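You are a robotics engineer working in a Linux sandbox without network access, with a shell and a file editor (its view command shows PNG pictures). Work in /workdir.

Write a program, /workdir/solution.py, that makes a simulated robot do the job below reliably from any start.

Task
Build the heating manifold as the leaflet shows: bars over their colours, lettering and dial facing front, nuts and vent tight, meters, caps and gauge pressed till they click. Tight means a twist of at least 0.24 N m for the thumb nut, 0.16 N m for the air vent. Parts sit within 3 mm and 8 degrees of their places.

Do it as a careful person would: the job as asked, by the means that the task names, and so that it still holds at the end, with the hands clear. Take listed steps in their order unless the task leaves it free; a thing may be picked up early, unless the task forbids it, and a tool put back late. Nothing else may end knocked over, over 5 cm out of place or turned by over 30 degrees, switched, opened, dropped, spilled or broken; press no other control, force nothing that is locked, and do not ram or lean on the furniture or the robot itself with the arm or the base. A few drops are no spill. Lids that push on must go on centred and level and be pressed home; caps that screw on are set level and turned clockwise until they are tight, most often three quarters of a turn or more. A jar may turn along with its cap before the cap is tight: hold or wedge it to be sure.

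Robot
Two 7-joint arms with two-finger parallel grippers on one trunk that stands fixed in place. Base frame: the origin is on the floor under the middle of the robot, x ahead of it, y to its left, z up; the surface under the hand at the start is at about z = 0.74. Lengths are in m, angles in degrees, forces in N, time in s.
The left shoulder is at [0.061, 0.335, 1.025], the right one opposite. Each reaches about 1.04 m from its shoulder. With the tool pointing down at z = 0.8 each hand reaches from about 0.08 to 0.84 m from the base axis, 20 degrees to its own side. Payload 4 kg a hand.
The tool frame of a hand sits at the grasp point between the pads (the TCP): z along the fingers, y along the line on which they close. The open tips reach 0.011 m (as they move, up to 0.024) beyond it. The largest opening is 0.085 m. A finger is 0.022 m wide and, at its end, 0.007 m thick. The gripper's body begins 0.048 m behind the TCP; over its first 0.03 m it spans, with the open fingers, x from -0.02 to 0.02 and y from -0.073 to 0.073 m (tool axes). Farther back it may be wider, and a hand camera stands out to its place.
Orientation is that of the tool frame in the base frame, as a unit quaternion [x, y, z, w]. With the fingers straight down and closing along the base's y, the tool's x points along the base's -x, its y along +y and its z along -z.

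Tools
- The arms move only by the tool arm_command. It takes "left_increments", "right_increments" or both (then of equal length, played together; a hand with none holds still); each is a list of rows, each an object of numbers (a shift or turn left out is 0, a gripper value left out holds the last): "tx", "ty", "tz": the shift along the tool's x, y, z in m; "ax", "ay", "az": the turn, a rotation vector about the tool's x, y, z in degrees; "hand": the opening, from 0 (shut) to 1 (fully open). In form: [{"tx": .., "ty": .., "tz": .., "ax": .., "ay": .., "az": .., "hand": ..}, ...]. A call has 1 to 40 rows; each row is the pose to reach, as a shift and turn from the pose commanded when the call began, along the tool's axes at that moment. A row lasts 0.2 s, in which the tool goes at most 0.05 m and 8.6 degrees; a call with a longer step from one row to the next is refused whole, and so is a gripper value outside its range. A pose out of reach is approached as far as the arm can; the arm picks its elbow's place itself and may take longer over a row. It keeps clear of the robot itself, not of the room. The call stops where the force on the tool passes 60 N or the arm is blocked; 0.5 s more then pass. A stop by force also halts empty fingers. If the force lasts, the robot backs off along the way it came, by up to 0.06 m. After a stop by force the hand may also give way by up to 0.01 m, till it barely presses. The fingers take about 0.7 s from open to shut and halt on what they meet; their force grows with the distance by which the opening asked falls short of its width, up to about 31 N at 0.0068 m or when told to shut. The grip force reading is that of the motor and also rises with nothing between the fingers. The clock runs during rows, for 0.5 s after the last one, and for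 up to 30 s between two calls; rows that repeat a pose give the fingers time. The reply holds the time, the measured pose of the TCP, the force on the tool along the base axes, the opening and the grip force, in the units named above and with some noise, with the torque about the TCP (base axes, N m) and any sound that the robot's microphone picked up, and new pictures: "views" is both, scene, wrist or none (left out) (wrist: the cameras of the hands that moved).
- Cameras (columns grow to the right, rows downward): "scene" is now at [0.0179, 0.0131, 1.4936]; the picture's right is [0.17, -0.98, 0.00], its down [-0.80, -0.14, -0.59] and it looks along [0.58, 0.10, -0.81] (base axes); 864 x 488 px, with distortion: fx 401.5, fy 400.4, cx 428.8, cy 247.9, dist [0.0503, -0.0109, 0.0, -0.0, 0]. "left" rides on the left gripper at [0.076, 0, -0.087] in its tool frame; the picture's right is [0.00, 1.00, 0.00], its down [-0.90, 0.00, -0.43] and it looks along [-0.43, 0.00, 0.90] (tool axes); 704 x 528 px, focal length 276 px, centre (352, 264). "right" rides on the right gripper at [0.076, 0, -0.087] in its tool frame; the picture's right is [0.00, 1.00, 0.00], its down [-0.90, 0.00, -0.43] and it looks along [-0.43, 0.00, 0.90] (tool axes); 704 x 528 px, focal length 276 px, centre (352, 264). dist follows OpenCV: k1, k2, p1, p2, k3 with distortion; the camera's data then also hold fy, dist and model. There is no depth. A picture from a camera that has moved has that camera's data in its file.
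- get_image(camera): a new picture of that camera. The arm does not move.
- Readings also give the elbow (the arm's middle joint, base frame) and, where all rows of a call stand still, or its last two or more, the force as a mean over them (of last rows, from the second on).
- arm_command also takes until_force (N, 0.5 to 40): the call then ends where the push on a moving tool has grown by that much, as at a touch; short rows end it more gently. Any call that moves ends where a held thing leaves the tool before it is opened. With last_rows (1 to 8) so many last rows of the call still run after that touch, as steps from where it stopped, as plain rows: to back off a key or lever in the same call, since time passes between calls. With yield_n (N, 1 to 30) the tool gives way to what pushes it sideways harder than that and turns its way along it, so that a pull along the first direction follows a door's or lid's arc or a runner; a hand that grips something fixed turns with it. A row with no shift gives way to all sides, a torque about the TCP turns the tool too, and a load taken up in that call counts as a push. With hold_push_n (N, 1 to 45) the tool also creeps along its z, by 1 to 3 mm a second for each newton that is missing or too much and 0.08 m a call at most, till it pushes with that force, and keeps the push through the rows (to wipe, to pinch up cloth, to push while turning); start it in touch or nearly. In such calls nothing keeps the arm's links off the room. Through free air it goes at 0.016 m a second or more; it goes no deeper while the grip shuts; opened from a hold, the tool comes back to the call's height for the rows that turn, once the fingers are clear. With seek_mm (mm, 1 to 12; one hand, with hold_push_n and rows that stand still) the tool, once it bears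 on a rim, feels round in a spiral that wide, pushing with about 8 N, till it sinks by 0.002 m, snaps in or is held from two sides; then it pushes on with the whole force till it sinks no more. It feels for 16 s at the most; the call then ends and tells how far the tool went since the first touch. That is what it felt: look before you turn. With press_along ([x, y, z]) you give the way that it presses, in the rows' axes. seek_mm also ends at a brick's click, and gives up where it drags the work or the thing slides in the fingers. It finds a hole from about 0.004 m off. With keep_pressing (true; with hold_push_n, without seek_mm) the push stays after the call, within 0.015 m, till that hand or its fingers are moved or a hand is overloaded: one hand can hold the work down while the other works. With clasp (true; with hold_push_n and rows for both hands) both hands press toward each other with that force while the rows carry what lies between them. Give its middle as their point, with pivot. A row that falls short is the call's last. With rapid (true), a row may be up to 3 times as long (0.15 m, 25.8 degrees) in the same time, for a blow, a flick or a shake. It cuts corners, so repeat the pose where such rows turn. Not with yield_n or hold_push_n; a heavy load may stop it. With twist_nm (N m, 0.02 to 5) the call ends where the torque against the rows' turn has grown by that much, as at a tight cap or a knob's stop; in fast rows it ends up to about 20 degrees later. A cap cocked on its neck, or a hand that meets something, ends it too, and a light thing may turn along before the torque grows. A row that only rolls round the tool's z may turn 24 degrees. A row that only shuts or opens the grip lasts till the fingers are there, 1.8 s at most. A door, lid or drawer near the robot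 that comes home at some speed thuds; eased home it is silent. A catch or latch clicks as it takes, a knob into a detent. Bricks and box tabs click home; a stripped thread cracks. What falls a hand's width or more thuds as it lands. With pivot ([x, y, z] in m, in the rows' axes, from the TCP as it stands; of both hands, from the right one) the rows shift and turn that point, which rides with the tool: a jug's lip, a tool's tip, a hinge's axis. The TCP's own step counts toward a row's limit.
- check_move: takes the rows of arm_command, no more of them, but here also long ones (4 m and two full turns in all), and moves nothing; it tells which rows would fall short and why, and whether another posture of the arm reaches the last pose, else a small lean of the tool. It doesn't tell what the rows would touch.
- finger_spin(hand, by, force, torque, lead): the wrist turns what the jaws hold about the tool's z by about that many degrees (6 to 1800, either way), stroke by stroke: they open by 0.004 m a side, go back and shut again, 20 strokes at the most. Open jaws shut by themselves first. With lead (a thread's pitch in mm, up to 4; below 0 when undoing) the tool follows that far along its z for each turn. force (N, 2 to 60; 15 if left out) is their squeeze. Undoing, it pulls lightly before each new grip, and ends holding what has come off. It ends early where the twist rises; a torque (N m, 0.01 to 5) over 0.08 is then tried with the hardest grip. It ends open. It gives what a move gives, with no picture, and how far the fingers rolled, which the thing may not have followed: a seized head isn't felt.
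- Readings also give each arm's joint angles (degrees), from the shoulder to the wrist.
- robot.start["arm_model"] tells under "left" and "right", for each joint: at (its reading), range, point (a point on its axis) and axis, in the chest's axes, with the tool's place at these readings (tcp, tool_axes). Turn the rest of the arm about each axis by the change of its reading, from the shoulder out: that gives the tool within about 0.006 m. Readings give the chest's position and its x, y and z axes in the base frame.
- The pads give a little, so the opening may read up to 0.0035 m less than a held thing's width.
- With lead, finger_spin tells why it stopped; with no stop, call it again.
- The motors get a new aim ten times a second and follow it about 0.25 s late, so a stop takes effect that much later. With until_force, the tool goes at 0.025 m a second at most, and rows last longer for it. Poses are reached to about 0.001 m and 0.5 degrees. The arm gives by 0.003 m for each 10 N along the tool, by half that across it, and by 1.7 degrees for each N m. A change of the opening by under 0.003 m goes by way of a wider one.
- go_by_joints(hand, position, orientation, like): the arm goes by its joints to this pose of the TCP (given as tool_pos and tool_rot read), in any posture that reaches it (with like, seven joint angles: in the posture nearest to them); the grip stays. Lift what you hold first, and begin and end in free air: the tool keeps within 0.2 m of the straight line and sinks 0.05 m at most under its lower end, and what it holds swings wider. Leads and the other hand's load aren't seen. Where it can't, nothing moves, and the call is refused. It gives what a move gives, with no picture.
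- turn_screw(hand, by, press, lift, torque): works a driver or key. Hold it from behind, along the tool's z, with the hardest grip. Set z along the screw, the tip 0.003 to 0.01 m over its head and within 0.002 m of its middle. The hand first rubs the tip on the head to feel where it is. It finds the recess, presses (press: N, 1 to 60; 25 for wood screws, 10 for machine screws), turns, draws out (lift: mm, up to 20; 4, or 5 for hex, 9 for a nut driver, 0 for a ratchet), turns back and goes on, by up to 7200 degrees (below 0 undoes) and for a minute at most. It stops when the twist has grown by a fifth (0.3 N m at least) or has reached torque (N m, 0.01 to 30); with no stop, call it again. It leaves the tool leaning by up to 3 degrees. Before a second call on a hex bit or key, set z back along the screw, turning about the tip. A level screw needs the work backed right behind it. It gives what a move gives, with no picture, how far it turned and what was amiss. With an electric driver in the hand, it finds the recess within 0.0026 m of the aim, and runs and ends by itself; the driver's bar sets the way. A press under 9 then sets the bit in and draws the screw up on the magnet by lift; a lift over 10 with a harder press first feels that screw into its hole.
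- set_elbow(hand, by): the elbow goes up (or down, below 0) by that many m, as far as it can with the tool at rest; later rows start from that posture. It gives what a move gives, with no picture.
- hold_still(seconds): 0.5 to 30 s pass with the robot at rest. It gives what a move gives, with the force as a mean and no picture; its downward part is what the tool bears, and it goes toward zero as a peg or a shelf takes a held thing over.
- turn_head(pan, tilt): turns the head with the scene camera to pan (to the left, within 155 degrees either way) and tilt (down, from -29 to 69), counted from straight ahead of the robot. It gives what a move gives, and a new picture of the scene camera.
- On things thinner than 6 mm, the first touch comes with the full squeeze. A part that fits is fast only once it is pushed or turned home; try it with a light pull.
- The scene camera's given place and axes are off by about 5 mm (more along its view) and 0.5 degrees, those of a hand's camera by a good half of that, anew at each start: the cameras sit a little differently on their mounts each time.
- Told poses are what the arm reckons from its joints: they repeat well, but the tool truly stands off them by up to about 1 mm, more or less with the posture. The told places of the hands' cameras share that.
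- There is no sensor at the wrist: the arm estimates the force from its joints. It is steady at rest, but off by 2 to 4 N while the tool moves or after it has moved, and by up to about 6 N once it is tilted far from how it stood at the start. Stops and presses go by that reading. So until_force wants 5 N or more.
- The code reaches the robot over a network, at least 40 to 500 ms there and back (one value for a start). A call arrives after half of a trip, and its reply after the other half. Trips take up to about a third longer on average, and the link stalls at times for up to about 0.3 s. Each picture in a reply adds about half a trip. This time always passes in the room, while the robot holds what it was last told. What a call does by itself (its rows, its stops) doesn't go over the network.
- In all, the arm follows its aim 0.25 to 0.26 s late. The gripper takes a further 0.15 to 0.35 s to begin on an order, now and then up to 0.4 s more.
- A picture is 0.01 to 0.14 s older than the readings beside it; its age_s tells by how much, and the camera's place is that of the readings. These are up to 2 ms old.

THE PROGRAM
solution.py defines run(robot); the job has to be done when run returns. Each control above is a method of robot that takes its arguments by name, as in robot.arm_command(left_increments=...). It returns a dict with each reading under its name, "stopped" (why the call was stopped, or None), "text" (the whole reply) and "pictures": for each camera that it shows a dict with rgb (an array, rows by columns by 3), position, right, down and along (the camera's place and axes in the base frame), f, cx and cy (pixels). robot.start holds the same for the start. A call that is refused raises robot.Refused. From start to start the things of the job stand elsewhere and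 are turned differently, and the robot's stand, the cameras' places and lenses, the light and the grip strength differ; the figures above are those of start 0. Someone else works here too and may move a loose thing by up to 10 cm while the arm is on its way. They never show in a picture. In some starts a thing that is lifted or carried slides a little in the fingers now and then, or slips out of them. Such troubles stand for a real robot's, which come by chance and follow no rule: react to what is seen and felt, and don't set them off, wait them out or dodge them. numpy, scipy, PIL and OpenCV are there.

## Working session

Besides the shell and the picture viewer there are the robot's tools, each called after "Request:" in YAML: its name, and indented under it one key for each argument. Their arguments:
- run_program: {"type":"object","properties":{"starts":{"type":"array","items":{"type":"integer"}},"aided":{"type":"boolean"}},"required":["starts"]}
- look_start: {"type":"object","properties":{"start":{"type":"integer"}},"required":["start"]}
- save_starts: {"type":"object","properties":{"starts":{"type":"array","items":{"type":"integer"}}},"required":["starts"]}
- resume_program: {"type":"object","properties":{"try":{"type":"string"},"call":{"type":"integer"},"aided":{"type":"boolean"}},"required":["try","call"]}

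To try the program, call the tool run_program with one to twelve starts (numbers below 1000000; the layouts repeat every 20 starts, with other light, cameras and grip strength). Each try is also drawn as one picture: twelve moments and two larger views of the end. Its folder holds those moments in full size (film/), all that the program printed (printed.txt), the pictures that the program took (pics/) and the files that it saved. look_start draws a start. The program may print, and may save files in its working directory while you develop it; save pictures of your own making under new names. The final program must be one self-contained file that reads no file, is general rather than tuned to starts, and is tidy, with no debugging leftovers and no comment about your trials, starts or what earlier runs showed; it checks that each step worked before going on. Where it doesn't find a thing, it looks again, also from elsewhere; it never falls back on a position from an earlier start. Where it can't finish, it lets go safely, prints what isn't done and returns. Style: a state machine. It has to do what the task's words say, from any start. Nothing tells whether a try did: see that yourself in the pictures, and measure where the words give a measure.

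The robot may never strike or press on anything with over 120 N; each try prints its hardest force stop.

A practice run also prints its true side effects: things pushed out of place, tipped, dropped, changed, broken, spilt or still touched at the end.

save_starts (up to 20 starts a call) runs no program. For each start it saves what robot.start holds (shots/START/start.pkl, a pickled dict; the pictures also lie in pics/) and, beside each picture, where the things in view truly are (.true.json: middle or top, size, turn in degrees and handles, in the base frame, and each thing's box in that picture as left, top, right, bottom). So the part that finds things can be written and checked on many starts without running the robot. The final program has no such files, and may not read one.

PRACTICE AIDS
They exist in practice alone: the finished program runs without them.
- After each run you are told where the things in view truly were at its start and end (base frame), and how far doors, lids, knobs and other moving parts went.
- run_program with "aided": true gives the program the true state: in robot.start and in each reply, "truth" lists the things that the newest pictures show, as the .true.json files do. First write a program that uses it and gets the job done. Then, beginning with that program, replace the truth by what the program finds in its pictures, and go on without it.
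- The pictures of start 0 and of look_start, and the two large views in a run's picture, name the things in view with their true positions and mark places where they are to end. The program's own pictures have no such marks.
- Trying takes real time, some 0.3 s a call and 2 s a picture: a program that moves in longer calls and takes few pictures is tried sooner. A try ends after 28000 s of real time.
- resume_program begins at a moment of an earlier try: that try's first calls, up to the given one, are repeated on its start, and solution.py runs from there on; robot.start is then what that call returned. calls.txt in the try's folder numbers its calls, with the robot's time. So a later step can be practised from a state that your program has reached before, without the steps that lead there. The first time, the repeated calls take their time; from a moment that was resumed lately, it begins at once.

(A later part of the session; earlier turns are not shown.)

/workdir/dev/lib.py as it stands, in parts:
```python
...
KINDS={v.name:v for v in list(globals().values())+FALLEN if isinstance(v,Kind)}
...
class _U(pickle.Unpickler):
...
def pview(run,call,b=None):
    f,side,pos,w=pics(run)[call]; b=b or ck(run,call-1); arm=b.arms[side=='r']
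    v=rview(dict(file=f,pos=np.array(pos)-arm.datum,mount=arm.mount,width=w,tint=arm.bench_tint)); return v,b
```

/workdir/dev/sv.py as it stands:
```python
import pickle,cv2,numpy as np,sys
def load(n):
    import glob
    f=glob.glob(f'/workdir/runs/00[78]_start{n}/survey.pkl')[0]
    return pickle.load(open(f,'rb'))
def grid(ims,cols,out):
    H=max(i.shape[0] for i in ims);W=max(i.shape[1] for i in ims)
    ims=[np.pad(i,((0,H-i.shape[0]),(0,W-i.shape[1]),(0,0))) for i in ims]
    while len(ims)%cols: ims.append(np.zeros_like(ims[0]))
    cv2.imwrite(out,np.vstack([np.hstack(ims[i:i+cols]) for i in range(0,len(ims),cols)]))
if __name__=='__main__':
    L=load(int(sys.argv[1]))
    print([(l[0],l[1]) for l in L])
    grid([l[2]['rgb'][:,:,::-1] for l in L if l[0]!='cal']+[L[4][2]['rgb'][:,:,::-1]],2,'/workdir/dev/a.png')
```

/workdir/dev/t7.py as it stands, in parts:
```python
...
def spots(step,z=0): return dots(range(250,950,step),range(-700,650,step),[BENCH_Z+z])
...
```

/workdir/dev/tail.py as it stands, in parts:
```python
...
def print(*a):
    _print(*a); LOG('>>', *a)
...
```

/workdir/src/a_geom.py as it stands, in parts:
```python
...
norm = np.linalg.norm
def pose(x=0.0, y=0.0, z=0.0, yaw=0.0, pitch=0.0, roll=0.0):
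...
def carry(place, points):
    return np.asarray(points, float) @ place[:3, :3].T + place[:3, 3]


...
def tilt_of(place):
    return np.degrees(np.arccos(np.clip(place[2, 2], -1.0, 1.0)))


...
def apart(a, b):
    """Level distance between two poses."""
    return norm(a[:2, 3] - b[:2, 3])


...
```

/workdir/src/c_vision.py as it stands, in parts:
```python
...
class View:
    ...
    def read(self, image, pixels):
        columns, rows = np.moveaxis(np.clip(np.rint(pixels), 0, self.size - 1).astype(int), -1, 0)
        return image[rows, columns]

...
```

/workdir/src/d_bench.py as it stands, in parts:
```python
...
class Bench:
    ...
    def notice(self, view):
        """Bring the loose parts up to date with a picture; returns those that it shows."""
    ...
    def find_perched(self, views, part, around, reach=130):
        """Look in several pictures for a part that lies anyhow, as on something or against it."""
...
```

```bash
cd /workdir && cat > dev/t28.py <<'E'
"""hunt on the search pairs: t28.py from to [filter]"""
exec(open('/workdir/dev/lib.py').read())
D=pickle.load(open('/workdir/dev/ds2.pk','rb')); R={}
for i,(run,n,calls,name,tr) in list(enumerate(D))[int(sys.argv[1]):int(sys.argv[2])]:
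    if len(sys.argv)>3 and str(i) not in sys.argv[3].split(','): continue
    f=glob.glob(f'/workdir/runs/{run}/ck/{n:04d}_search.pk')[0]; B=_U(open(f,'rb')).load(); b=B.bench; part=KINDS[name]
    spot=B.spots[0][0]; views=[pview(run,c,B)[0] for c in calls]
    b.things=[t for t in b.things if not (t.kind is part and 'bar' in name)]; b.missing=[]
    old=[t.place for t in b.things if t.kind.part is part]
    for v in views: b.notice(v)
    new=[t for t in b.things if t.kind.part is part and all(apart(t.place,p)>12 for p in old)]
    b.things=[t for t in b.things if t not in new]
    mid=lambda T: carry(T,(part.shape.corners.min(0)+part.shape.corners.max(0))/2)
    ref=np.array(tr[:3]) if tr else mid(new[0].place@(new[0].kind.rest if new[0].kind.rest is not None else pose())) if new else None
    t0=time.time(); F=b.find_perched(views,part,spot); F.sort(key=lambda f:-f[0]-f[3])
    txt=' | '.join('q%.2f c%.2f v%.1f e%.2f t%.0f %s'%(*f[:4],tilt_of(f[4]),'d%.0f'%norm(mid(f[4])-ref) if ref is not None else mid(f[4]).round().astype(int).tolist()) for f in F[:2])
    print(i,run[9:],n,name[:6],'N' if new else '-', 'far' if ref is not None and abs(ref-spot)[:2].max()>130 else '','t%s'%tr[4] if tr else '','%.0fs'%(time.time()-t0),txt,flush=True); R[i]=F
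pickle.dump(R,open(f'/tmp/hunt{sys.argv[1]}.pk','wb'))
E
(OMP_NUM_THREADS=1 timeout 560 python3 dev/t28.py 0 40 > /tmp/o1 2>&1 & OMP_NUM_THREADS=1 timeout 560 python3 dev/t28.py 40 80 > /tmp/o2 2>&1; wait); cat /tmp/o1 /tmp/o2
```

```text
0 300 115 thumb  N  t0 1s q0.73 c1.00 v0.6 e0.62 t31 d2 | q0.71 c1.00 v0.5 e0.61 t34 d3
1 300 470 gauge -   2s q0.33 c0.86 v0.8 e0.33 t91 [598, 25, 841] | q0.32 c0.85 v0.8 e0.24 t120 [598, -32, 815]
2 300 472 gauge -   1s q0.50 c0.84 v0.8 e0.33 t99 [624, -126, 765] | q0.47 c1.00 v0.7 e0.36 t102 [623, -122, 758]
3 300 475 gauge -   1s q0.41 c0.94 v0.5 e0.29 t26 [871, -429, 813] | q0.38 c0.77 v0.9 e0.26 t89 [863, -502, 844]
4 300 477 gauge -   1s q0.29 c0.78 v0.4 e0.31 t88 [629, 76, 762] | q0.27 c0.61 v0.6 e0.29 t100 [609, -20, 764]
5 301 133 thumb  -  t18 2s q0.62 c0.88 v1.0 e0.55 t126 d272 | q0.50 c1.00 v0.6 e0.55 t70 d212
6 301 254 cap -  t0 1s q0.48 c0.79 v0.9 e0.50 t129 d169 | q0.42 c0.83 v0.4 e0.46 t52 d176
7 301 257 cap N far t0 1s q0.63 c1.00 v0.4 e0.57 t105 d170 | q0.57 c0.82 v0.4 e0.59 t105 d171
8 301 617 collar -  t0 1s q0.74 c0.86 v0.9 e0.93 t22 d7 | q0.75 c0.92 v0.8 e0.91 t23 d6
9 301 659 gauge -   1s q0.75 c0.94 v0.9 e0.58 t89 [702, -209, 769] | q0.70 c0.94 v0.9 e0.56 t88 [701, -209, 773]
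10 302 155 insert N far t144 1s q0.63 c0.67 v0.4 e0.51 t24 d294 | q0.55 c0.40 v0.6 e0.57 t39 d294
11 302 157 insert N  t144 1s q0.69 c1.00 v1.0 e0.68 t144 d1 | q0.69 c1.00 v1.0 e0.67 t145 d1
12 302 159 insert N  t144 1s q0.69 c1.00 v1.0 e0.58 t147 d1 | q0.59 c1.00 v1.0 e0.46 t34 d4
13 302 165 insert N  t144 1s q0.76 c1.00 v1.0 e0.66 t147 d0 | q0.76 c1.00 v1.0 e0.65 t146 d1
14 302 336 air ve -   1s q0.67 c0.94 v1.0 e0.63 t24 [665, -254, 778] | q0.63 c0.94 v1.0 e0.57 t21 [665, -253, 776]
15 302 338 air ve -   1s q0.59 c1.00 v0.5 e0.54 t25 [667, -254, 780] | q0.64 c1.00 v0.8 e0.48 t23 [666, -252, 777]
16 302 341 air ve -   1s q0.33 c0.12 v0.0 e0.21 t125 [764, -381, 824] | q0.30 c0.22 v0.1 e0.17 t60 [769, -387, 819]
17 302 343 air ve -   1s q0.48 c0.71 v0.0 e0.28 t150 [673, -257, 766] | q0.46 c0.88 v0.2 e0.23 t152 [671, -256, 763]
18 302 384 meter - far t0 2s q0.50 c0.83 v0.3 e0.56 t146 d190 | q0.33 c1.00 v0.6 e0.38 t129 d197
19 302 386 meter -  t0 1s q0.58 c0.78 v1.0 e0.52 t4 d6 | q0.53 c0.12 v0.4 e0.39 t127 d161
20 302 473 collar -  t0 1s q0.92 c0.93 v0.8 e0.99 t178 d1 | q0.92 c1.00 v0.9 e0.99 t178 d0
21 303 211 insert N  t129 1s q0.59 c0.75 v1.0 e0.48 t128 d2 | q0.56 c0.94 v1.0 e0.47 t5 d5
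22 303 538 gauge -   1s q0.63 c0.80 v0.6 e0.62 t73 [669, -411, 762] | q0.63 c1.00 v1.0 e0.61 t85 [686, -421, 770]
23 304 107 thumb  - far t180 2s q0.41 c1.00 v0.6 e0.49 t79 d177 | q0.33 c1.00 v1.0 e0.51 t79 d191
24 304 192 insert -  t86 1s q0.63 c0.67 v0.4 e0.58 t22 d82 | q0.73 c1.00 v1.0 e0.45 t83 d1
25 304 219 insert -  t0 1s q0.75 c1.00 v1.0 e0.64 t2 d1 | q0.72 c0.94 v1.0 e0.61 t3 d0
26 304 280 cap -  t0 1s q0.87 c1.00 v1.0 e0.94 t1 d86 | q0.86 c1.00 v1.0 e0.93 t0 d86
27 304 539 air ve N   1s q0.64 c0.80 v0.9 e0.66 t91 d1 | q0.60 c0.80 v0.9 e0.48 t143 d2
28 304 621 meter - far t1 1s q0.69 c1.00 v0.9 e0.45 t93 d284 | q0.67 c1.00 v1.0 e0.44 t97 d284
29 304 723 collar -  t28 1s q0.84 c1.00 v0.2 e0.82 t152 d0 | q0.79 c1.00 v0.1 e0.79 t151 d1
30 304 725 collar -  t28 1s q0.86 c1.00 v0.4 e0.91 t29 d1 | q0.87 c1.00 v0.5 e0.88 t150 d1
31 304 728 collar - far t28 1s q0.94 c0.00 v0.0 e0.97 t179 d287 | q0.91 c1.00 v0.0 e0.97 t1 d287
32 304 730 collar -  t28 1s q0.77 c1.00 v0.2 e0.64 t152 d0 | q0.58 c1.00 v0.6 e0.59 t96 d104
33 304 770 gauge -   2s q0.66 c0.44 v1.0 e0.45 t6 [706, -403, 791] | q0.63 c0.47 v1.0 e0.46 t57 [708, -415, 797]
34 305 515 meter - far t95 2s q0.37 c0.70 v0.8 e0.28 t82 d223 | q0.35 c0.79 v0.8 e0.27 t118 d214
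35 305 519 meter -  t95 2s q0.41 c0.79 v0.8 e0.25 t93 d153 | q0.34 c0.81 v0.6 e0.23 t142 d154
36 305 522 meter - far t95 2s q0.55 c0.78 v0.6 e0.52 t1 d296 | q0.52 c0.56 v0.6 e0.39 t77 d142
37 305 525 meter - far t95 2s q0.55 c0.53 v0.6 e0.25 t23 d261 | q0.35 c0.68 v0.7 e0.37 t134 d226
38 305 611 meter -  t0 2s q0.75 c1.00 v0.9 e0.45 t94 d141 | q0.69 c1.00 v0.9 e0.45 t98 d140
39 305 660 collar -  t0 1s q0.90 c1.00 v1.0 e0.93 t1 d0 | q0.89 c1.00 v1.0 e0.93 t1 d1
40 305 717 gauge -   1s q0.72 c0.78 v1.0 e0.53 t70 [705, -309, 775] | q0.60 c0.79 v0.6 e0.52 t32 [705, -303, 770]
41 305 719 gauge -   1s q0.70 c1.00 v0.5 e0.50 t13 [698, -294, 767] | q0.66 c0.69 v0.7 e0.50 t46 [703, -306, 770]
42 305 722 gauge -   1s q0.74 c0.97 v0.8 e0.56 t58 [704, -307, 772] | q0.63 c0.85 v1.0 e0.45 t78 [705, -307, 778]
43 305 724 gauge -   1s q0.55 c0.69 v0.9 e0.46 t74 [707, -309, 777] | q0.52 c0.59 v0.9 e0.44 t82 [707, -307, 784]
44 306 624 strap N  t0 2s q0.80 c0.93 v0.3 e0.55 t19 d4 | q0.78 c0.93 v0.3 e0.49 t22 d3
45 307 136 insert -  t0 1s q0.69 c0.70 v0.6 e0.69 t28 d127 | q0.65 c0.40 v0.6 e0.73 t141 d128
46 307 138 insert -  t0 1s q0.87 c0.94 v1.0 e0.68 t1 d1 | q0.76 c0.87 v0.9 e0.55 t58 d3
47 307 510 meter - far t118 1s q0.60 c0.48 v0.9 e0.49 t32 d31 | q0.59 c0.75 v1.0 e0.44 t114 d14
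48 307 512 meter -  t118 1s q0.74 c1.00 v0.6 e0.52 t119 d2 | q0.73 c1.00 v0.6 e0.46 t119 d3
49 307 514 meter -  t118 1s q0.80 c1.00 v0.6 e0.49 t119 d2 | q0.59 c0.56 v0.6 e0.37 t163 d136
50 307 516 meter - far t118 1s q0.53 c0.72 v0.6 e0.23 t105 d147 | q0.42 c0.59 v0.7 e0.30 t41 d168
51 307 546 meter -  t90 1s q0.47 c0.91 v0.4 e0.28 t77 d6 | q0.38 c0.94 v0.5 e0.25 t11 d155
52 307 549 meter -  t90 1s q0.84 c1.00 v0.9 e0.49 t87 d3 | q0.78 c1.00 v1.0 e0.47 t93 d2
53 307 553 meter - far t90 1s q0.76 c1.00 v0.6 e0.44 t118 d271 | q0.56 c0.95 v0.6 e0.36 t137 d267
54 307 556 meter - far t90 2s q0.29 c0.84 v0.6 e0.29 t84 d234 | q0.27 c0.73 v0.7 e0.25 t45 d205
55 307 583 meter - far t90 1s q0.83 c0.75 v1.0 e0.62 t2 d307 | q0.64 c0.72 v1.0 e0.54 t6 d309
56 307 994 gauge N   1s q0.73 c0.66 v1.0 e0.52 t65 d1 | q0.63 c0.69 v1.0 e0.47 t100 d8
57 307 996 gauge -   1s q0.44 c0.72 v0.5 e0.33 t100 [779, -170, 771] | q0.42 c0.60 v0.6 e0.33 t108 [772, -177, 780]
58 307 999 gauge -   1s q0.48 c0.65 v1.0 e0.23 t87 [905, -449, 836] | q0.33 c0.75 v1.0 e0.24 t113 [909, -434, 821]
59 307 1002 gauge -   1s q0.41 c0.44 v0.8 e0.41 t60 [517, 36, 765] | q0.43 c0.46 v0.4 e0.38 t81 [532, 109, 764]
60 308 131 insert - far t86 1s q0.60 c0.77 v0.6 e0.61 t16 d165 | q0.58 c0.36 v0.6 e0.64 t32 d231
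61 308 217 insert N far t86 1s q0.70 c0.88 v0.0 e0.50 t55 d277 | q0.68 c1.00 v0.0 e0.46 t43 d273
62 309 196 thumb  N  t0 1s q0.44 c0.92 v0.5 e0.56 t86 d180 | q0.48 c1.00 v1.0 e0.50 t108 d113
63 310 271 cap N far t0 1s q0.74 c1.00 v0.2 e0.76 t27 d392 | q0.43 c0.77 v0.8 e0.42 t110 d179
64 310 315 meter -  t10 2s q0.33 c0.50 v0.9 e0.30 t101 d103 | q0.31 c0.88 v0.8 e0.25 t91 d45
65 310 317 meter -  t10 2s q0.42 c0.84 v1.0 e0.33 t91 d38 | q0.42 c0.71 v0.8 e0.33 t90 d39
66 313 112 thumb  N  t90 1s q0.55 c1.00 v1.0 e0.51 t90 d6 | q0.58 c1.00 v0.5 e0.48 t84 d112
67 313 247 insert - far t86 1s q0.69 c0.67 v0.4 e0.52 t33 d261 | q0.67 c0.86 v0.2 e0.43 t136 d307
68 313 252 insert N  t86 1s q0.54 c1.00 v0.2 e0.57 t29 d166 | q0.66 c1.00 v1.0 e0.43 t169 d3
69 313 312 insert N far t0 1s q0.67 c0.67 v0.5 e0.71 t158 d247 | q0.66 c0.55 v0.5 e0.63 t44 d247
70 313 418 air ve -   1s q0.66 c0.88 v1.0 e0.60 t90 [702, -290, 772] | q0.48 c0.88 v1.0 e0.46 t38 [703, -292, 775]
71 313 420 air ve -   1s q0.69 c0.94 v1.0 e0.54 t85 [701, -290, 771] | q0.55 c0.93 v0.9 e0.48 t50 [700, -274, 763]
72 313 423 air ve -   1s q0.62 c0.80 v0.6 e0.51 t87 [702, -284, 763] | q0.55 c0.80 v0.9 e0.43 t75 [703, -286, 770]
73 313 426 air ve -   1s q0.68 c0.81 v1.0 e0.53 t89 [702, -290, 774] | q0.61 c0.75 v1.0 e0.47 t82 [704, -290, 772]
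74 313 466 meter -  t0 2s q0.79 c0.75 v1.0 e0.67 t1 d2 | q0.37 c0.72 v0.5 e0.38 t22 d170
75 313 507 meter - far t0 2s q0.39 c0.85 v0.4 e0.40 t135 d134 | q0.46 c0.92 v0.8 e0.28 t116 d189
76 313 601 gauge -   2s q0.57 c0.69 v1.0 e0.53 t113 [686, -308, 767] | q0.49 c0.88 v0.5 e0.47 t58 [683, -307, 755]
77 313 603 gauge -   2s q0.70 c0.66 v1.0 e0.66 t94 [677, -328, 760] | q0.57 c0.72 v1.0 e0.55 t118 [688, -314, 767]
78 313 606 gauge -   2s q0.61 c0.90 v0.8 e0.43 t97 [678, -329, 761] | q0.51 c0.90 v0.8 e0.37 t66 [683, -332, 773]
79 313 608 gauge N   2s q0.63 c0.88 v1.0 e0.60 t98 d12 | q0.62 c0.91 v1.0 e0.51 t95 d19
```

```bash
cd /workdir && ls && wc -l src/*.py && cat src/a_geom.py src/b_parts.py
```

```text
dev
pics
runs
shots
solution.py
src
src_v1
src_v2
start0
  182 src/a_geom.py
  252 src/b_parts.py
  287 src/c_vision.py
  238 src/d_bench.py
  181 src/e_arm.py
  176 src/f_plan.py
  538 src/g_machine.py
 1854 total
import copy
import itertools
from dataclasses import dataclass, replace
from functools import lru_cache

import cv2
import numpy as np
from scipy.spatial.transform import Rotation

# ----------------------------------------------------------------------------
# Poses. Lengths are in mm and angles in degrees; a pose is a 4 x 4 matrix.
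# ----------------------------------------------------------------------------

inv = np.linalg.inv
norm = np.linalg.norm


def pose(x=0.0, y=0.0, z=0.0, yaw=0.0, pitch=0.0, roll=0.0):
    a, b, c = np.radians([yaw, pitch, roll])
    ca, sa, cb, sb, cc, sc = np.cos(a), np.sin(a), np.cos(b), np.sin(b), np.cos(c), np.sin(c)
    return np.array([[ca * cb, ca * sb * sc - sa * cc, ca * sb * cc + sa * sc, x],
                     [sa * cb, sa * sb * sc + ca * cc, sa * sb * cc - ca * sc, y],
                     [-sb, cb * sc, cb * cc, z],
                     [0.0, 0.0, 0.0, 1.0]])


def frame(matrix, position):
    result = np.eye(4)
    result[:3, :3] = matrix
    result[:3, 3] = position
    return result


def carry(place, points):
    return np.asarray(points, float) @ place[:3, :3].T + place[:3, 3]


def raised(place, height):
    return pose(z=height) @ place


def tool_pose(x, y, z, yaw, lean=0.0, roll=0.0):
    """Fingers down; at yaw 0 the hand camera is on the robot's side, and a lean points the fingers away from it."""
    return pose(x, y, z, yaw, -lean, roll) @ pose(pitch=180)


def wrap(angle):
    return (angle + 180.0) % 360.0 - 180.0


def heading(vector):
    return np.degrees(np.arctan2(vector[1], vector[0]))


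def yaw_of(place):
    return heading(place[:2, 1]) - 90.0


def tilt_of(place):
    return np.degrees(np.arccos(np.clip(place[2, 2], -1.0, 1.0)))


def alike(a, b, distance, angle):
    step = inv(a) @ b
    return norm(step[:3, 3]) < distance and np.trace(step) > 2 + 2 * np.cos(np.radians(angle))


def apart(a, b):
    """Level distance between two poses."""
    return norm(a[:2, 3] - b[:2, 3])


# ----------------------------------------------------------------------------
# Shapes: unions of convex prisms, for edge matching, hiding and clearance.
# ----------------------------------------------------------------------------

def circle(radius, x=0.0, y=0.0, sides=24, first=0.0):
    angles = np.radians(first + np.arange(sides) * 360.0 / sides)
    return np.c_[x + radius * np.cos(angles), y + radius * np.sin(angles)]


def hexagon(across, x=0.0, y=0.0, first=0.0):
    return circle(across / np.sqrt(3.0), x, y, 6, first)


def rectangle(length, width, x=0.0, y=0.0):
    return np.array([[-1, -1], [1, -1], [1, 1], [-1, 1]]) * [length / 2, width / 2] + [x, y]


ALONG_X = frame([[0, 0, 1], [1, 0, 0], [0, 1, 0]], 0)   # outline in (y, z), drawn along x
ALONG_Y = frame([[1, 0, 0], [0, 0, -1], [0, 1, 0]], 0)  # outline in (x, z), drawn along -y


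class Prism:
    """An outline drawn from `low` to `high`, with further outlines `on` its top and `under` it."""

    def __init__(self, outline, low, high, on=(), under=(), place=np.eye(4), step=2.5):
        outline = cv2.convexHull(np.float32(outline))[:, 0].astype(float)
        count = len(outline)
        sides = np.roll(outline, -1, 0) - outline
        normals = np.c_[sides[:, 1], -sides[:, 0], np.zeros(count)] / norm(sides, axis=1)[:, None]
        offsets = np.r_[(normals[:, :2] * outline).sum(1), high, -low]
        self.normals = np.r_[normals, [[0, 0, 1], [0, 0, -1]]] @ place[:3, :3].T
        self.offsets = offsets + self.normals @ place[:3, 3]
        self.corners = carry(place, [(*p, z) for p in outline for z in (low, high)])
        top, bottom = count, count + 1
        lines = []
        for i, (a, b) in enumerate(zip(outline, np.roll(outline, -1, 0))):
            lines += [((*a, high), (*b, high), i, top, True), ((*a, low), (*b, low), i, bottom, True),
                      ((*a, low), (*a, high), i, (i - 1) % count, count <= 6)]
        for marks, z, face in ((on, high, top), (under, low, bottom)):
            lines += [((*a, z), (*b, z), face, face, True) for mark in marks for a, b in zip(mark, np.roll(mark, -1, 0))]
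        points, tangents, faces, creases = [], [], [], []
        for a, b, one, other, crease in lines:
            run = np.subtract(b, a)
            pieces = max(1, round(norm(run) / step))
            points.append(a + run * ((np.arange(pieces) + 0.5) / pieces)[:, None])
            tangents += [run / norm(run)] * pieces
            faces += [(one, other)] * pieces
            creases += [crease] * pieces
        self.points = carry(place, np.vstack(points))
        self.tangents = np.array(tangents) @ place[:3, :3].T
        self.faces, self.creases = np.array(faces), np.array(creases)

    def moved(self, place):
        other = copy.copy(self)
        other.normals = self.normals @ place[:3, :3].T
        other.offsets = self.offsets + other.normals @ place[:3, 3]
        other.corners, other.points = carry(place, self.corners), carry(place, self.points)
        other.tangents = self.tangents @ place[:3, :3].T
        return other


class Shape:
    """`drawn` prisms give edges to match; `plain` ones only hide things and take up room."""

    def __init__(self, drawn, plain=()):
        self.drawn, self.plain = list(drawn), list(plain)
        self.prisms = prisms = self.drawn + self.plain
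        self.normals = np.vstack([p.normals for p in prisms])
        self.offsets = np.concatenate([p.offsets for p in prisms])
        self.firsts = np.cumsum([0] + [len(p.offsets) for p in prisms[:-1]])
        self.corners = np.vstack([p.corners for p in prisms])
        self.skin = np.vstack([self.corners] + [p.points for p in prisms])
        self.radius = norm(self.corners, axis=1).max()
        if self.drawn:
            self.points, self.tangents, self.faces, self.creases = map(np.concatenate, zip(
                *((p.points, p.tangents, p.faces + first, p.creases) for p, first in zip(self.drawn, self.firsts))))

    def moved(self, place):
        return Shape([p.moved(place) for p in self.drawn], [p.moved(place) for p in self.plain])

    def __add__(self, other):
        return Shape(self.drawn + other.drawn, self.plain + other.plain)

    def facing(self, eyes, which=slice(None)):
        """Which edge points lie on a contour, or on a crease that is turned toward each eye."""
        front = eyes @ self.normals.T > self.offsets
        one, other = front[..., self.faces[which, 0]], front[..., self.faces[which, 1]]
        return (one ^ other) | (one & other & self.creases[which])

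    def edges(self, eye):
        """Points and directions of the edges that show from `eye`."""
        shown = self.facing(eye)
        points, tangents = self.points[shown], self.tangents[shown]
        free = self.entry(eye, points, -0.15) == 1
        return points[free], tangents[free]

    def entry(self, eye, points, margin):
        """The share of the way from `eye` to each point at which the shape, grown by `margin`, is met; else 1."""
        slope = (points - eye) @ self.normals.T
        slope[slope == 0] = 1e-9
        share = (self.offsets + margin - self.normals @ eye) / slope
        enter = np.maximum.reduceat(np.where(slope < 0, share, 0.0), self.firsts, 1)
        leave = np.minimum.reduceat(np.where(slope > 0, share, 1.0), self.firsts, 1)
        return np.where(np.maximum(enter, 0.0) < np.minimum(leave, 1.0), enter, 1.0).min(1)

    def gap(self, points):
        """A lower bound of each point's distance from the shape; below 0 inside."""
        return np.maximum.reduceat(points @ self.normals.T - self.offsets, self.firsts, 1).min(1)


# ----------------------------------------------------------------------------
# The gripper and its grips
# ----------------------------------------------------------------------------

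FULL_OPENING = 85
INSET = 4.0              # a part is pinched this far from the finger tips
ALL_ROUND, ACROSS = range(0, 360, 15), (0, 180)
LEANS = (0, 10, -10, 20, -20, 30, -30)


def gripper_tip(width):
    """How far the finger tips reach beyond the TCP at this opening."""
    return np.sqrt(57.15 ** 2 - (width / 2 - 5.4) ** 2) - 32.9


@lru_cache(maxsize=None)
def gripper_shape(width, whole=True):
    """The fingers and the palm; the whole of it includes the wrist and the camera."""
    tip, y = gripper_tip(width), width / 2
    prisms = [Prism(rectangle(40, 80), -100, -47, step=12)]
    if whole:
        prisms += [Prism(circle(42, sides=8), -360, -97, step=30), Prism(rectangle(36, 32, 82), -120, -81, step=12),
                   Prism(rectangle(70, 110, 45), -220, -128, step=30)]
    for side in (1, -1):
        for half, outline in ((11, [(y, tip), (y + 7, tip), (y + 7, tip - 38), (y, tip - 38)]),
                              (8, [(y + 7, tip - 6), (y + 13, tip - 6), (y + 13, tip - 42), (y + 7, tip - 42)]),
                              (14, [(y, tip - 37), (y + 14, tip - 38), (y + 31, tip - 45), (69, tip - 100), (y, -70)]),
                              (19.5, [(y + 1, tip - 44), (y + 12, tip - 44), (22, -85), (6, -85)])):
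            prisms.append(Prism(np.array(outline) * [side, 1], -half, half, place=ALONG_X, step=8))
    return Shape([], prisms)


@dataclass(eq=False)
class Grip:
    place: np.ndarray       # the tool in the part's frame
    width: float            # of the part between the fingers
    opening: int            # of the fingers on their way in and out
    cost: float

    def pinch(self):
        """The middle between the pads' ends, in the tool's frame."""
        return pose(z=gripper_tip(self.width) - INSET)


def grips(width, tip, yaws=ALL_ROUND, leans=LEANS, offsets=(0,), best_lean=0, slack=13):
    """Grips at offsets along a part's x, with the finger tips `tip` above its underside."""
    result = []
    for x, yaw, lean in itertools.product(offsets, yaws, leans):
        slant = np.radians(abs(lean))
        pinch = tool_pose(x, 0, tip + 11 * np.sin(slant) + INSET * np.cos(slant), yaw, lean)
        result.append(Grip(pinch @ pose(z=INSET - gripper_tip(width)), width, round(width + slack),
                           0.06 * (abs(lean) - best_lean) ** 2 + abs(x)))
    return result


# ----------------------------------------------------------------------------
# The kit and its surroundings. A thing's origin is the middle of its underside.
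# ----------------------------------------------------------------------------

BENCH_Z = 740.0
ROW_Y = 45.0             # the bars lie this far before and behind the bracket's middle
STUD_X = 125.0
PORT_X = (-78.0, -28.0, 22.0, 76.0)
CRADLE_Z = 42.0          # the bars' underside above the bench
STAND_Z = 28.0           # the same on their stand
RACK_Z = 5.0             # floor of the rack's holes
RACK_HOLES = [(x, y) for y in (32, -32) for x in (-90, -30, 30, 90)]


@dataclass(eq=False)
class Kind:
    """A sort of thing, in one of the ways in which it can rest."""
    name: str
    shape: Shape
    paint: list                     # colours, each with points that show it
    repeat: int = 0                 # it looks the same after this turn; 0 for a round thing
    grips: list = ()
    signs: list = ()                # the faces that tell its sides apart
    part: "Kind" = None             # the same thing upright
    righting: "Way" = None          # how to turn it toward that
    rest: np.ndarray = None         # the pose of the upright thing in this kind's frame
    twin: tuple = None              # the kind and the pose that give the same outline the other way round

    def __post_init__(self):
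        self.part = self.part or self


@dataclass(eq=False)
class Sign:
    """A face at z = 0 of `place`, and how light its middle is beside its rim or, with no rim, beside the bench."""
    place: np.ndarray
    rim: float
    least: float = -np.inf
    most: float = np.inf


@dataclass(eq=False)
class Way:
    """Held by one of `grips` and let go at `release` from a spot, a part comes to rest there as `result`."""
    grips: list
    release: np.ndarray
    result: Kind


def dots(xs, ys, zs):
    return np.array(list(itertools.product(xs, ys, zs)), float)


def hoops(radius, *heights):
    return np.array([(x, y, z) for z in heights for x, y in circle(radius, sides=8)])


def bracket_kind():
    stripes = [rectangle(220.3, 40.3, 0, side * ROW_Y) for side in (1, -1)]
    prisms = [Prism(rectangle(298.5, 162.8), 2.5, 12, stripes, step=4)]
    for x in (STUD_X, -STUD_X):
        prisms += [Prism(circle(3.8, x, sides=12), 67.5, 97.7), Prism(hexagon(13.8, x, first=30), 12, 67.5)]
        for y in (ROW_Y, -ROW_Y):
            outlines = [rectangle(45.8, 28, y, 26)]
            post = np.array([(16.5, 12), (22.9, 12), (22.9, 60), (19.9, 60), (16.5, 50)])
            outlines += [post * [side, 1] + [y, 0] for side in (1, -1)]
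            prisms += [Prism(outline, x - 8.9, x + 8.9, place=ALONG_X, step=4) for outline in outlines]
    along = np.linspace(-106, 106, 8)
    around = np.r_[dots(along, (-88, 88), [6]), dots((-157, 157), (-75, 75), (0, 6))]
    paint = [("blue", dots(along, (29, 61), [12])), ("red", dots(along, (-29, -61), [12])),
             ("grey", np.r_[dots(along, (-20, 20), [12]), dots((-144, -115, 115, 144), (-76, -45, 45, 76), [12])]),
             ("bench", around)]
    return Kind("bracket", Shape(prisms), paint, 360)


def bar_kind(colour):
    prisms = [Prism(rectangle(272, 31.2), 0, 30.8, step=5)]
    for x, (outer, inner) in zip(PORT_X, [(12.9, 9.25)] * 3 + [(11.25, 6.8)]):
        prisms.append(Prism(circle(outer, x), 30.8, 43.3, [circle(inner, x)]))
    for side in (1, -1):
        prisms.append(Prism(circle(20, 0, 15.8, 16), *sorted((side * 136, side * 145.4)), place=ALONG_X, step=6))
    shape = Shape(prisms, [Prism(rectangle(312, 26), 3, 28, step=8), Prism(rectangle(116, 16, -28), -20, 0, step=8)])
    paint = [(colour, dots((-130, -115, -100, -53, -3, 49, 100, 115, 130), (-11, 11), (6, 26))),
             ("brass", dots((-148, -141, 141, 148), (-9, 9), [20]))]
    return Kind(colour + " bar", shape, paint, 360, grips(32, 8, ACROSS))


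def leaflet_kind():
    """The leaflet, from the middle of its foot, with the boxes and the walls that it stands among."""
    board = Prism([(0, 0), (150, 260), (150, 0)], -212, 212, place=ALONG_Y, step=12)
    room = [Prism(rectangle(200, 1400, 180), 0, 62, step=200), Prism(rectangle(100, 1400, 210), 0, 900, step=200),
            Prism(rectangle(1400, 100, -400, 675), 0, 900, step=200)]
    across = np.linspace(-205, 205, 20)
    paint = [("grey", dots([3], across, [5])), ("bench", dots([-7], across, [0])),
             ("grey", dots([3], (-207, -200, -190, 190, 200, 207), [5])), ("bench", dots((4, 14, 24), (-222, 222), [0]))]
    return Kind("leaflet", Shape([board], room), paint)


def rack_kind():
    shape = Shape([Prism(rectangle(240, 110), 0, 17, [circle(9.5, *hole) for hole in RACK_HOLES[4:7]], step=4)])
    top = dots((-113, -60, 0, 60, 113), (-48, -10, 10, 48), [17])
    around = np.r_[dots((-130, 130), (-40, 0, 40), [8]), dots((-100, -50, 0, 50), (-65, 70), [8])]
    return Kind("rack", shape, [("wood", top), ("bench", around)], 180)


def strap_kind():
    shape = Shape([Prism(rectangle(135, 20), 5.7, 15.7, [circle(4.8)], [circle(4.8)], step=4),
                   *(Prism(rectangle(5.5, 20, x), 0, 5.7) for x in (-64.75, 64.75))])
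    paint = [("grey", dots((-66, -63, -45, -20, 20, 45, 63, 66), (-7, 7), (8, 14))),
             ("bench", np.r_[dots((-78, -74, 74, 78), (-4, 4), [10]), dots((-50, 50), (-22, 22), [10])])]
    return Kind("strap", shape, paint, 180, grips(20, 3, ACROSS, offsets=(0, 25, -25, 45, -45)))


BRACKET, LEAFLET, RACK, STRAP = bracket_kind(), leaflet_kind(), rack_kind(), strap_kind()
RED_BAR, BLUE_BAR = bar_kind("red"), bar_kind("blue")
LEAFLET_STEPS = Shape([], [Prism(rectangle(10, 424, x - 5), 0, x * 260 / 150, step=200) for x in range(10, 151, 10)]
                      + LEAFLET.shape.plain[:1])
STAND = Kind("stand", Shape([], [Prism(rectangle(250, 70), 0, STAND_Z, step=8)]), [])
NUT = Kind("thumb nut", Shape([Prism(circle(8.5, sides=16), 0, 5.8, under=[circle(4.26, sides=12)]),
                               Prism(circle(15.5), 5.8, 17.7, [circle(4.26, sides=12)])]),
           [("black", hoops(12, 8, 15))], 0, grips(31, 4))
INSERT = Kind("insert", Shape([Prism(circle(8.55, sides=16), 0, 12.7), Prism(hexagon(20), 12.7, 24, step=1.5)],
                              [Prism(circle(1.7, sides=6), 24, 30)]),
              [("brass", hoops(6.5, 4, 14, 22))], 60, grips(20, 14.5, range(30, 390, 60)))
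CAP = Kind("cap", Shape([Prism(circle(16.8), 0, 36.5, under=[circle(13.1)])]),
           [("blue", hoops(13, 5, 20, 34))], 0, grips(33.6, 16),
           [Sign(pose(pitch=180), 14.5, most=0.78), Sign(pose(z=37), 14.5, least=0.78)])
COLLAR = Kind("collar", Shape([Prism(circle(16.8), 0, 24, [circle(13.1)], [circle(13.1)])]),
              [("red", hoops(15, 6, 14, 22))], 0, grips(33.6, 8))
METER = Kind("meter", Shape([Prism(circle(8.55, sides=16), 0, 12), Prism(hexagon(22), 12, 22, step=1.5),
                             Prism(circle(8, sides=16), 22, 60)]),
             [("glass", hoops(5, 36, 46, 56)), ("brass", hoops(9, 17))], 60, grips(16, 23.5))
VENT = Kind("air vent", Shape([Prism(circle(6.3, sides=12), 0, 12), Prism(circle(14), 21, 55),
                               Prism(circle(3.6, sides=12), 55, 63.5)], [Prism(circle(10, sides=12), 12, 21)]),
            [("brass", hoops(11, 25, 38, 51))], 0, grips(31, 31))
GAUGE = Kind("gauge", Shape([Prism(circle(6.3, sides=12), 0, 12), Prism(circle(8, sides=12), 12, 26),
                             Prism(circle(22.8, 0, 48), -11, 11, place=ALONG_Y)]),
             [("black", dots((-13, 0, 13), (-7, 7), (36, 48, 60))), ("brass", hoops(4, 3, 20))], 360, grips(22, 38, ACROSS),
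             [Sign(pose(0, -11, 48, roll=90), 0, least=0.95), Sign(pose(0, 11, 48, roll=-90), 0, most=0.95)])
SCATTERED = (STRAP, NUT, INSERT, CAP, COLLAR)
RACKED = [(kind, pose(*hole, RACK_Z, 30 * (kind is METER)))
          for kind, hole in zip((METER, METER, METER, GAUGE, VENT), RACK_HOLES[:4] + RACK_HOLES[7:])]


def fallen(kind, name, rest, repeat, plain_grips, righting=None):
    """The kind as it is when its upright frame lies at `rest`."""
    paint = [(colour, carry(rest, points)) for colour, points in kind.paint]
    signs = [replace(sign, place=rest @ sign.place) for sign in kind.signs]
    return Kind(f"{kind.name} {name}", kind.shape.moved(rest), paint, repeat, plain_grips, signs, kind, righting, rest)


def turning_grips(width, tip, turn=90, offsets=(0,)):
    """Grips that lean toward -x, so that a part can be turned by this angle with that side going up."""
    leans = [lean for lean in (0, 15, 30, 45, 60) if turn - lean <= 65]
    return [grip for yaw, side in ((0, 1), (180, -1))
            for grip in grips(width, tip, [yaw], side * np.array(leans), offsets, best_lean=turn / 2)]


def lying(kind, width, axis, waist, tilt=90, spin=0, name="on its side"):
    """A part whose top has tipped toward -x; `axis` is the height of the point `waist` above its foot."""
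    rest = pose(z=axis, pitch=-tilt) @ pose(z=-waist, yaw=spin)
    tip, length = max(2.0, axis - 12), kind.shape.corners[:, 2].max()
    across = grips(width, tip, ACROSS) + grips(width, tip, ACROSS, offsets=(6, -6), slack=7)
    aslant = [replace(grip, cost=grip.cost + 20) for grip in grips(width, tip, (25, 155, 205, 335), slack=20)]
    along = grips(length, tip, (90, 270), offsets=[waist - length / 2], best_lean=-10) if abs(tilt - 90) < 10 else []
    return fallen(kind, name, rest, 360, across + aslant + along, Way(turning_grips(width, tip, tilt), inv(rest), kind))


def upturned(side, width, axis, waist, tip, tilt=180):
    """A part on its head. It is righted by way of its `side`."""
    rest, level = pose(z=axis, pitch=-tilt) @ pose(z=-waist), tilt == 180
    return fallen(side.part, "upside down", rest, 0 if level else 360, grips(width, tip, ALL_ROUND if level else ACROSS),
                  Way(turning_grips(width, tip, tilt - 90), side.rest @ inv(rest), side))


LYING_CAP, LYING_NUT, LYING_INSERT = lying(CAP, 33.6, 16.8, 20), lying(NUT, 31, 15.5, 12), lying(INSERT, 21.5, 10, 18)
UPTURNED_CAP = upturned(LYING_CAP, 33.6, 17, 20, 9)
DIAL_UP = lying(GAUGE, 45.5, 11, 48, spin=90, name="on its back")
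DIAL_DOWN = lying(GAUGE, 45.5, 11, 48, spin=-90, name="on its face")
DIAL_RIGHT = lying(GAUGE, 22, 22.8, 48, 69.5, name="on its rim")
DIAL_LEFT = lying(GAUGE, 22, 22.8, 48, 69.5, 180, "on its other rim")
SIDEWAYS_STRAP = fallen(
    STRAP, "on its side", pose(0, -10.7, 10, roll=-90), 360, grips(10, 6, ACROSS, offsets=(0, 30, -30)),
    Way(grips(10, 12, ACROSS, [0], (0, 30, -30), slack=7), pose(0, 10, 0, roll=54) @ pose(0, 10.7), STRAP))
SIDEWAYS_STRAP.paint[0] = "grey", SIDEWAYS_STRAP.paint[0][1] * [1, 1, 0] + [0, 0, 19]   # its faces mirror the bench
LYING_CAP.twin, GAUGE.twin = (LYING_CAP, pose(3.5, yaw=180)), (GAUGE, pose(yaw=180))
for one, other in ((CAP, UPTURNED_CAP), (DIAL_UP, DIAL_DOWN), (DIAL_RIGHT, DIAL_LEFT)):
    one.twin, other.twin = (other, pose()), (one, pose())
FALLEN = [
    LYING_CAP, UPTURNED_CAP, lying(COLLAR, 33.6, 16.8, 14), lying(METER, 16, 9.7, 38, 94), lying(VENT, 31, 15, 38),
    LYING_NUT, upturned(LYING_NUT, 31, 5.7, 12, 2), lying(NUT, 31, 14.6, 12, 41, name="askew"),
    LYING_INSERT, upturned(LYING_INSERT, 21.5, 10.7, 18, 2, 144), DIAL_UP, DIAL_DOWN, DIAL_RIGHT, DIAL_LEFT, SIDEWAYS_STRAP,
    fallen(STRAP, "upside down", pose(z=15.7, pitch=180), 180, STRAP.grips,
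           Way(turning_grips(20, 1.5, 110, [-48]), pose(-44, 0, 65.5, pitch=110) @ pose(z=-5), STRAP)),
]
```

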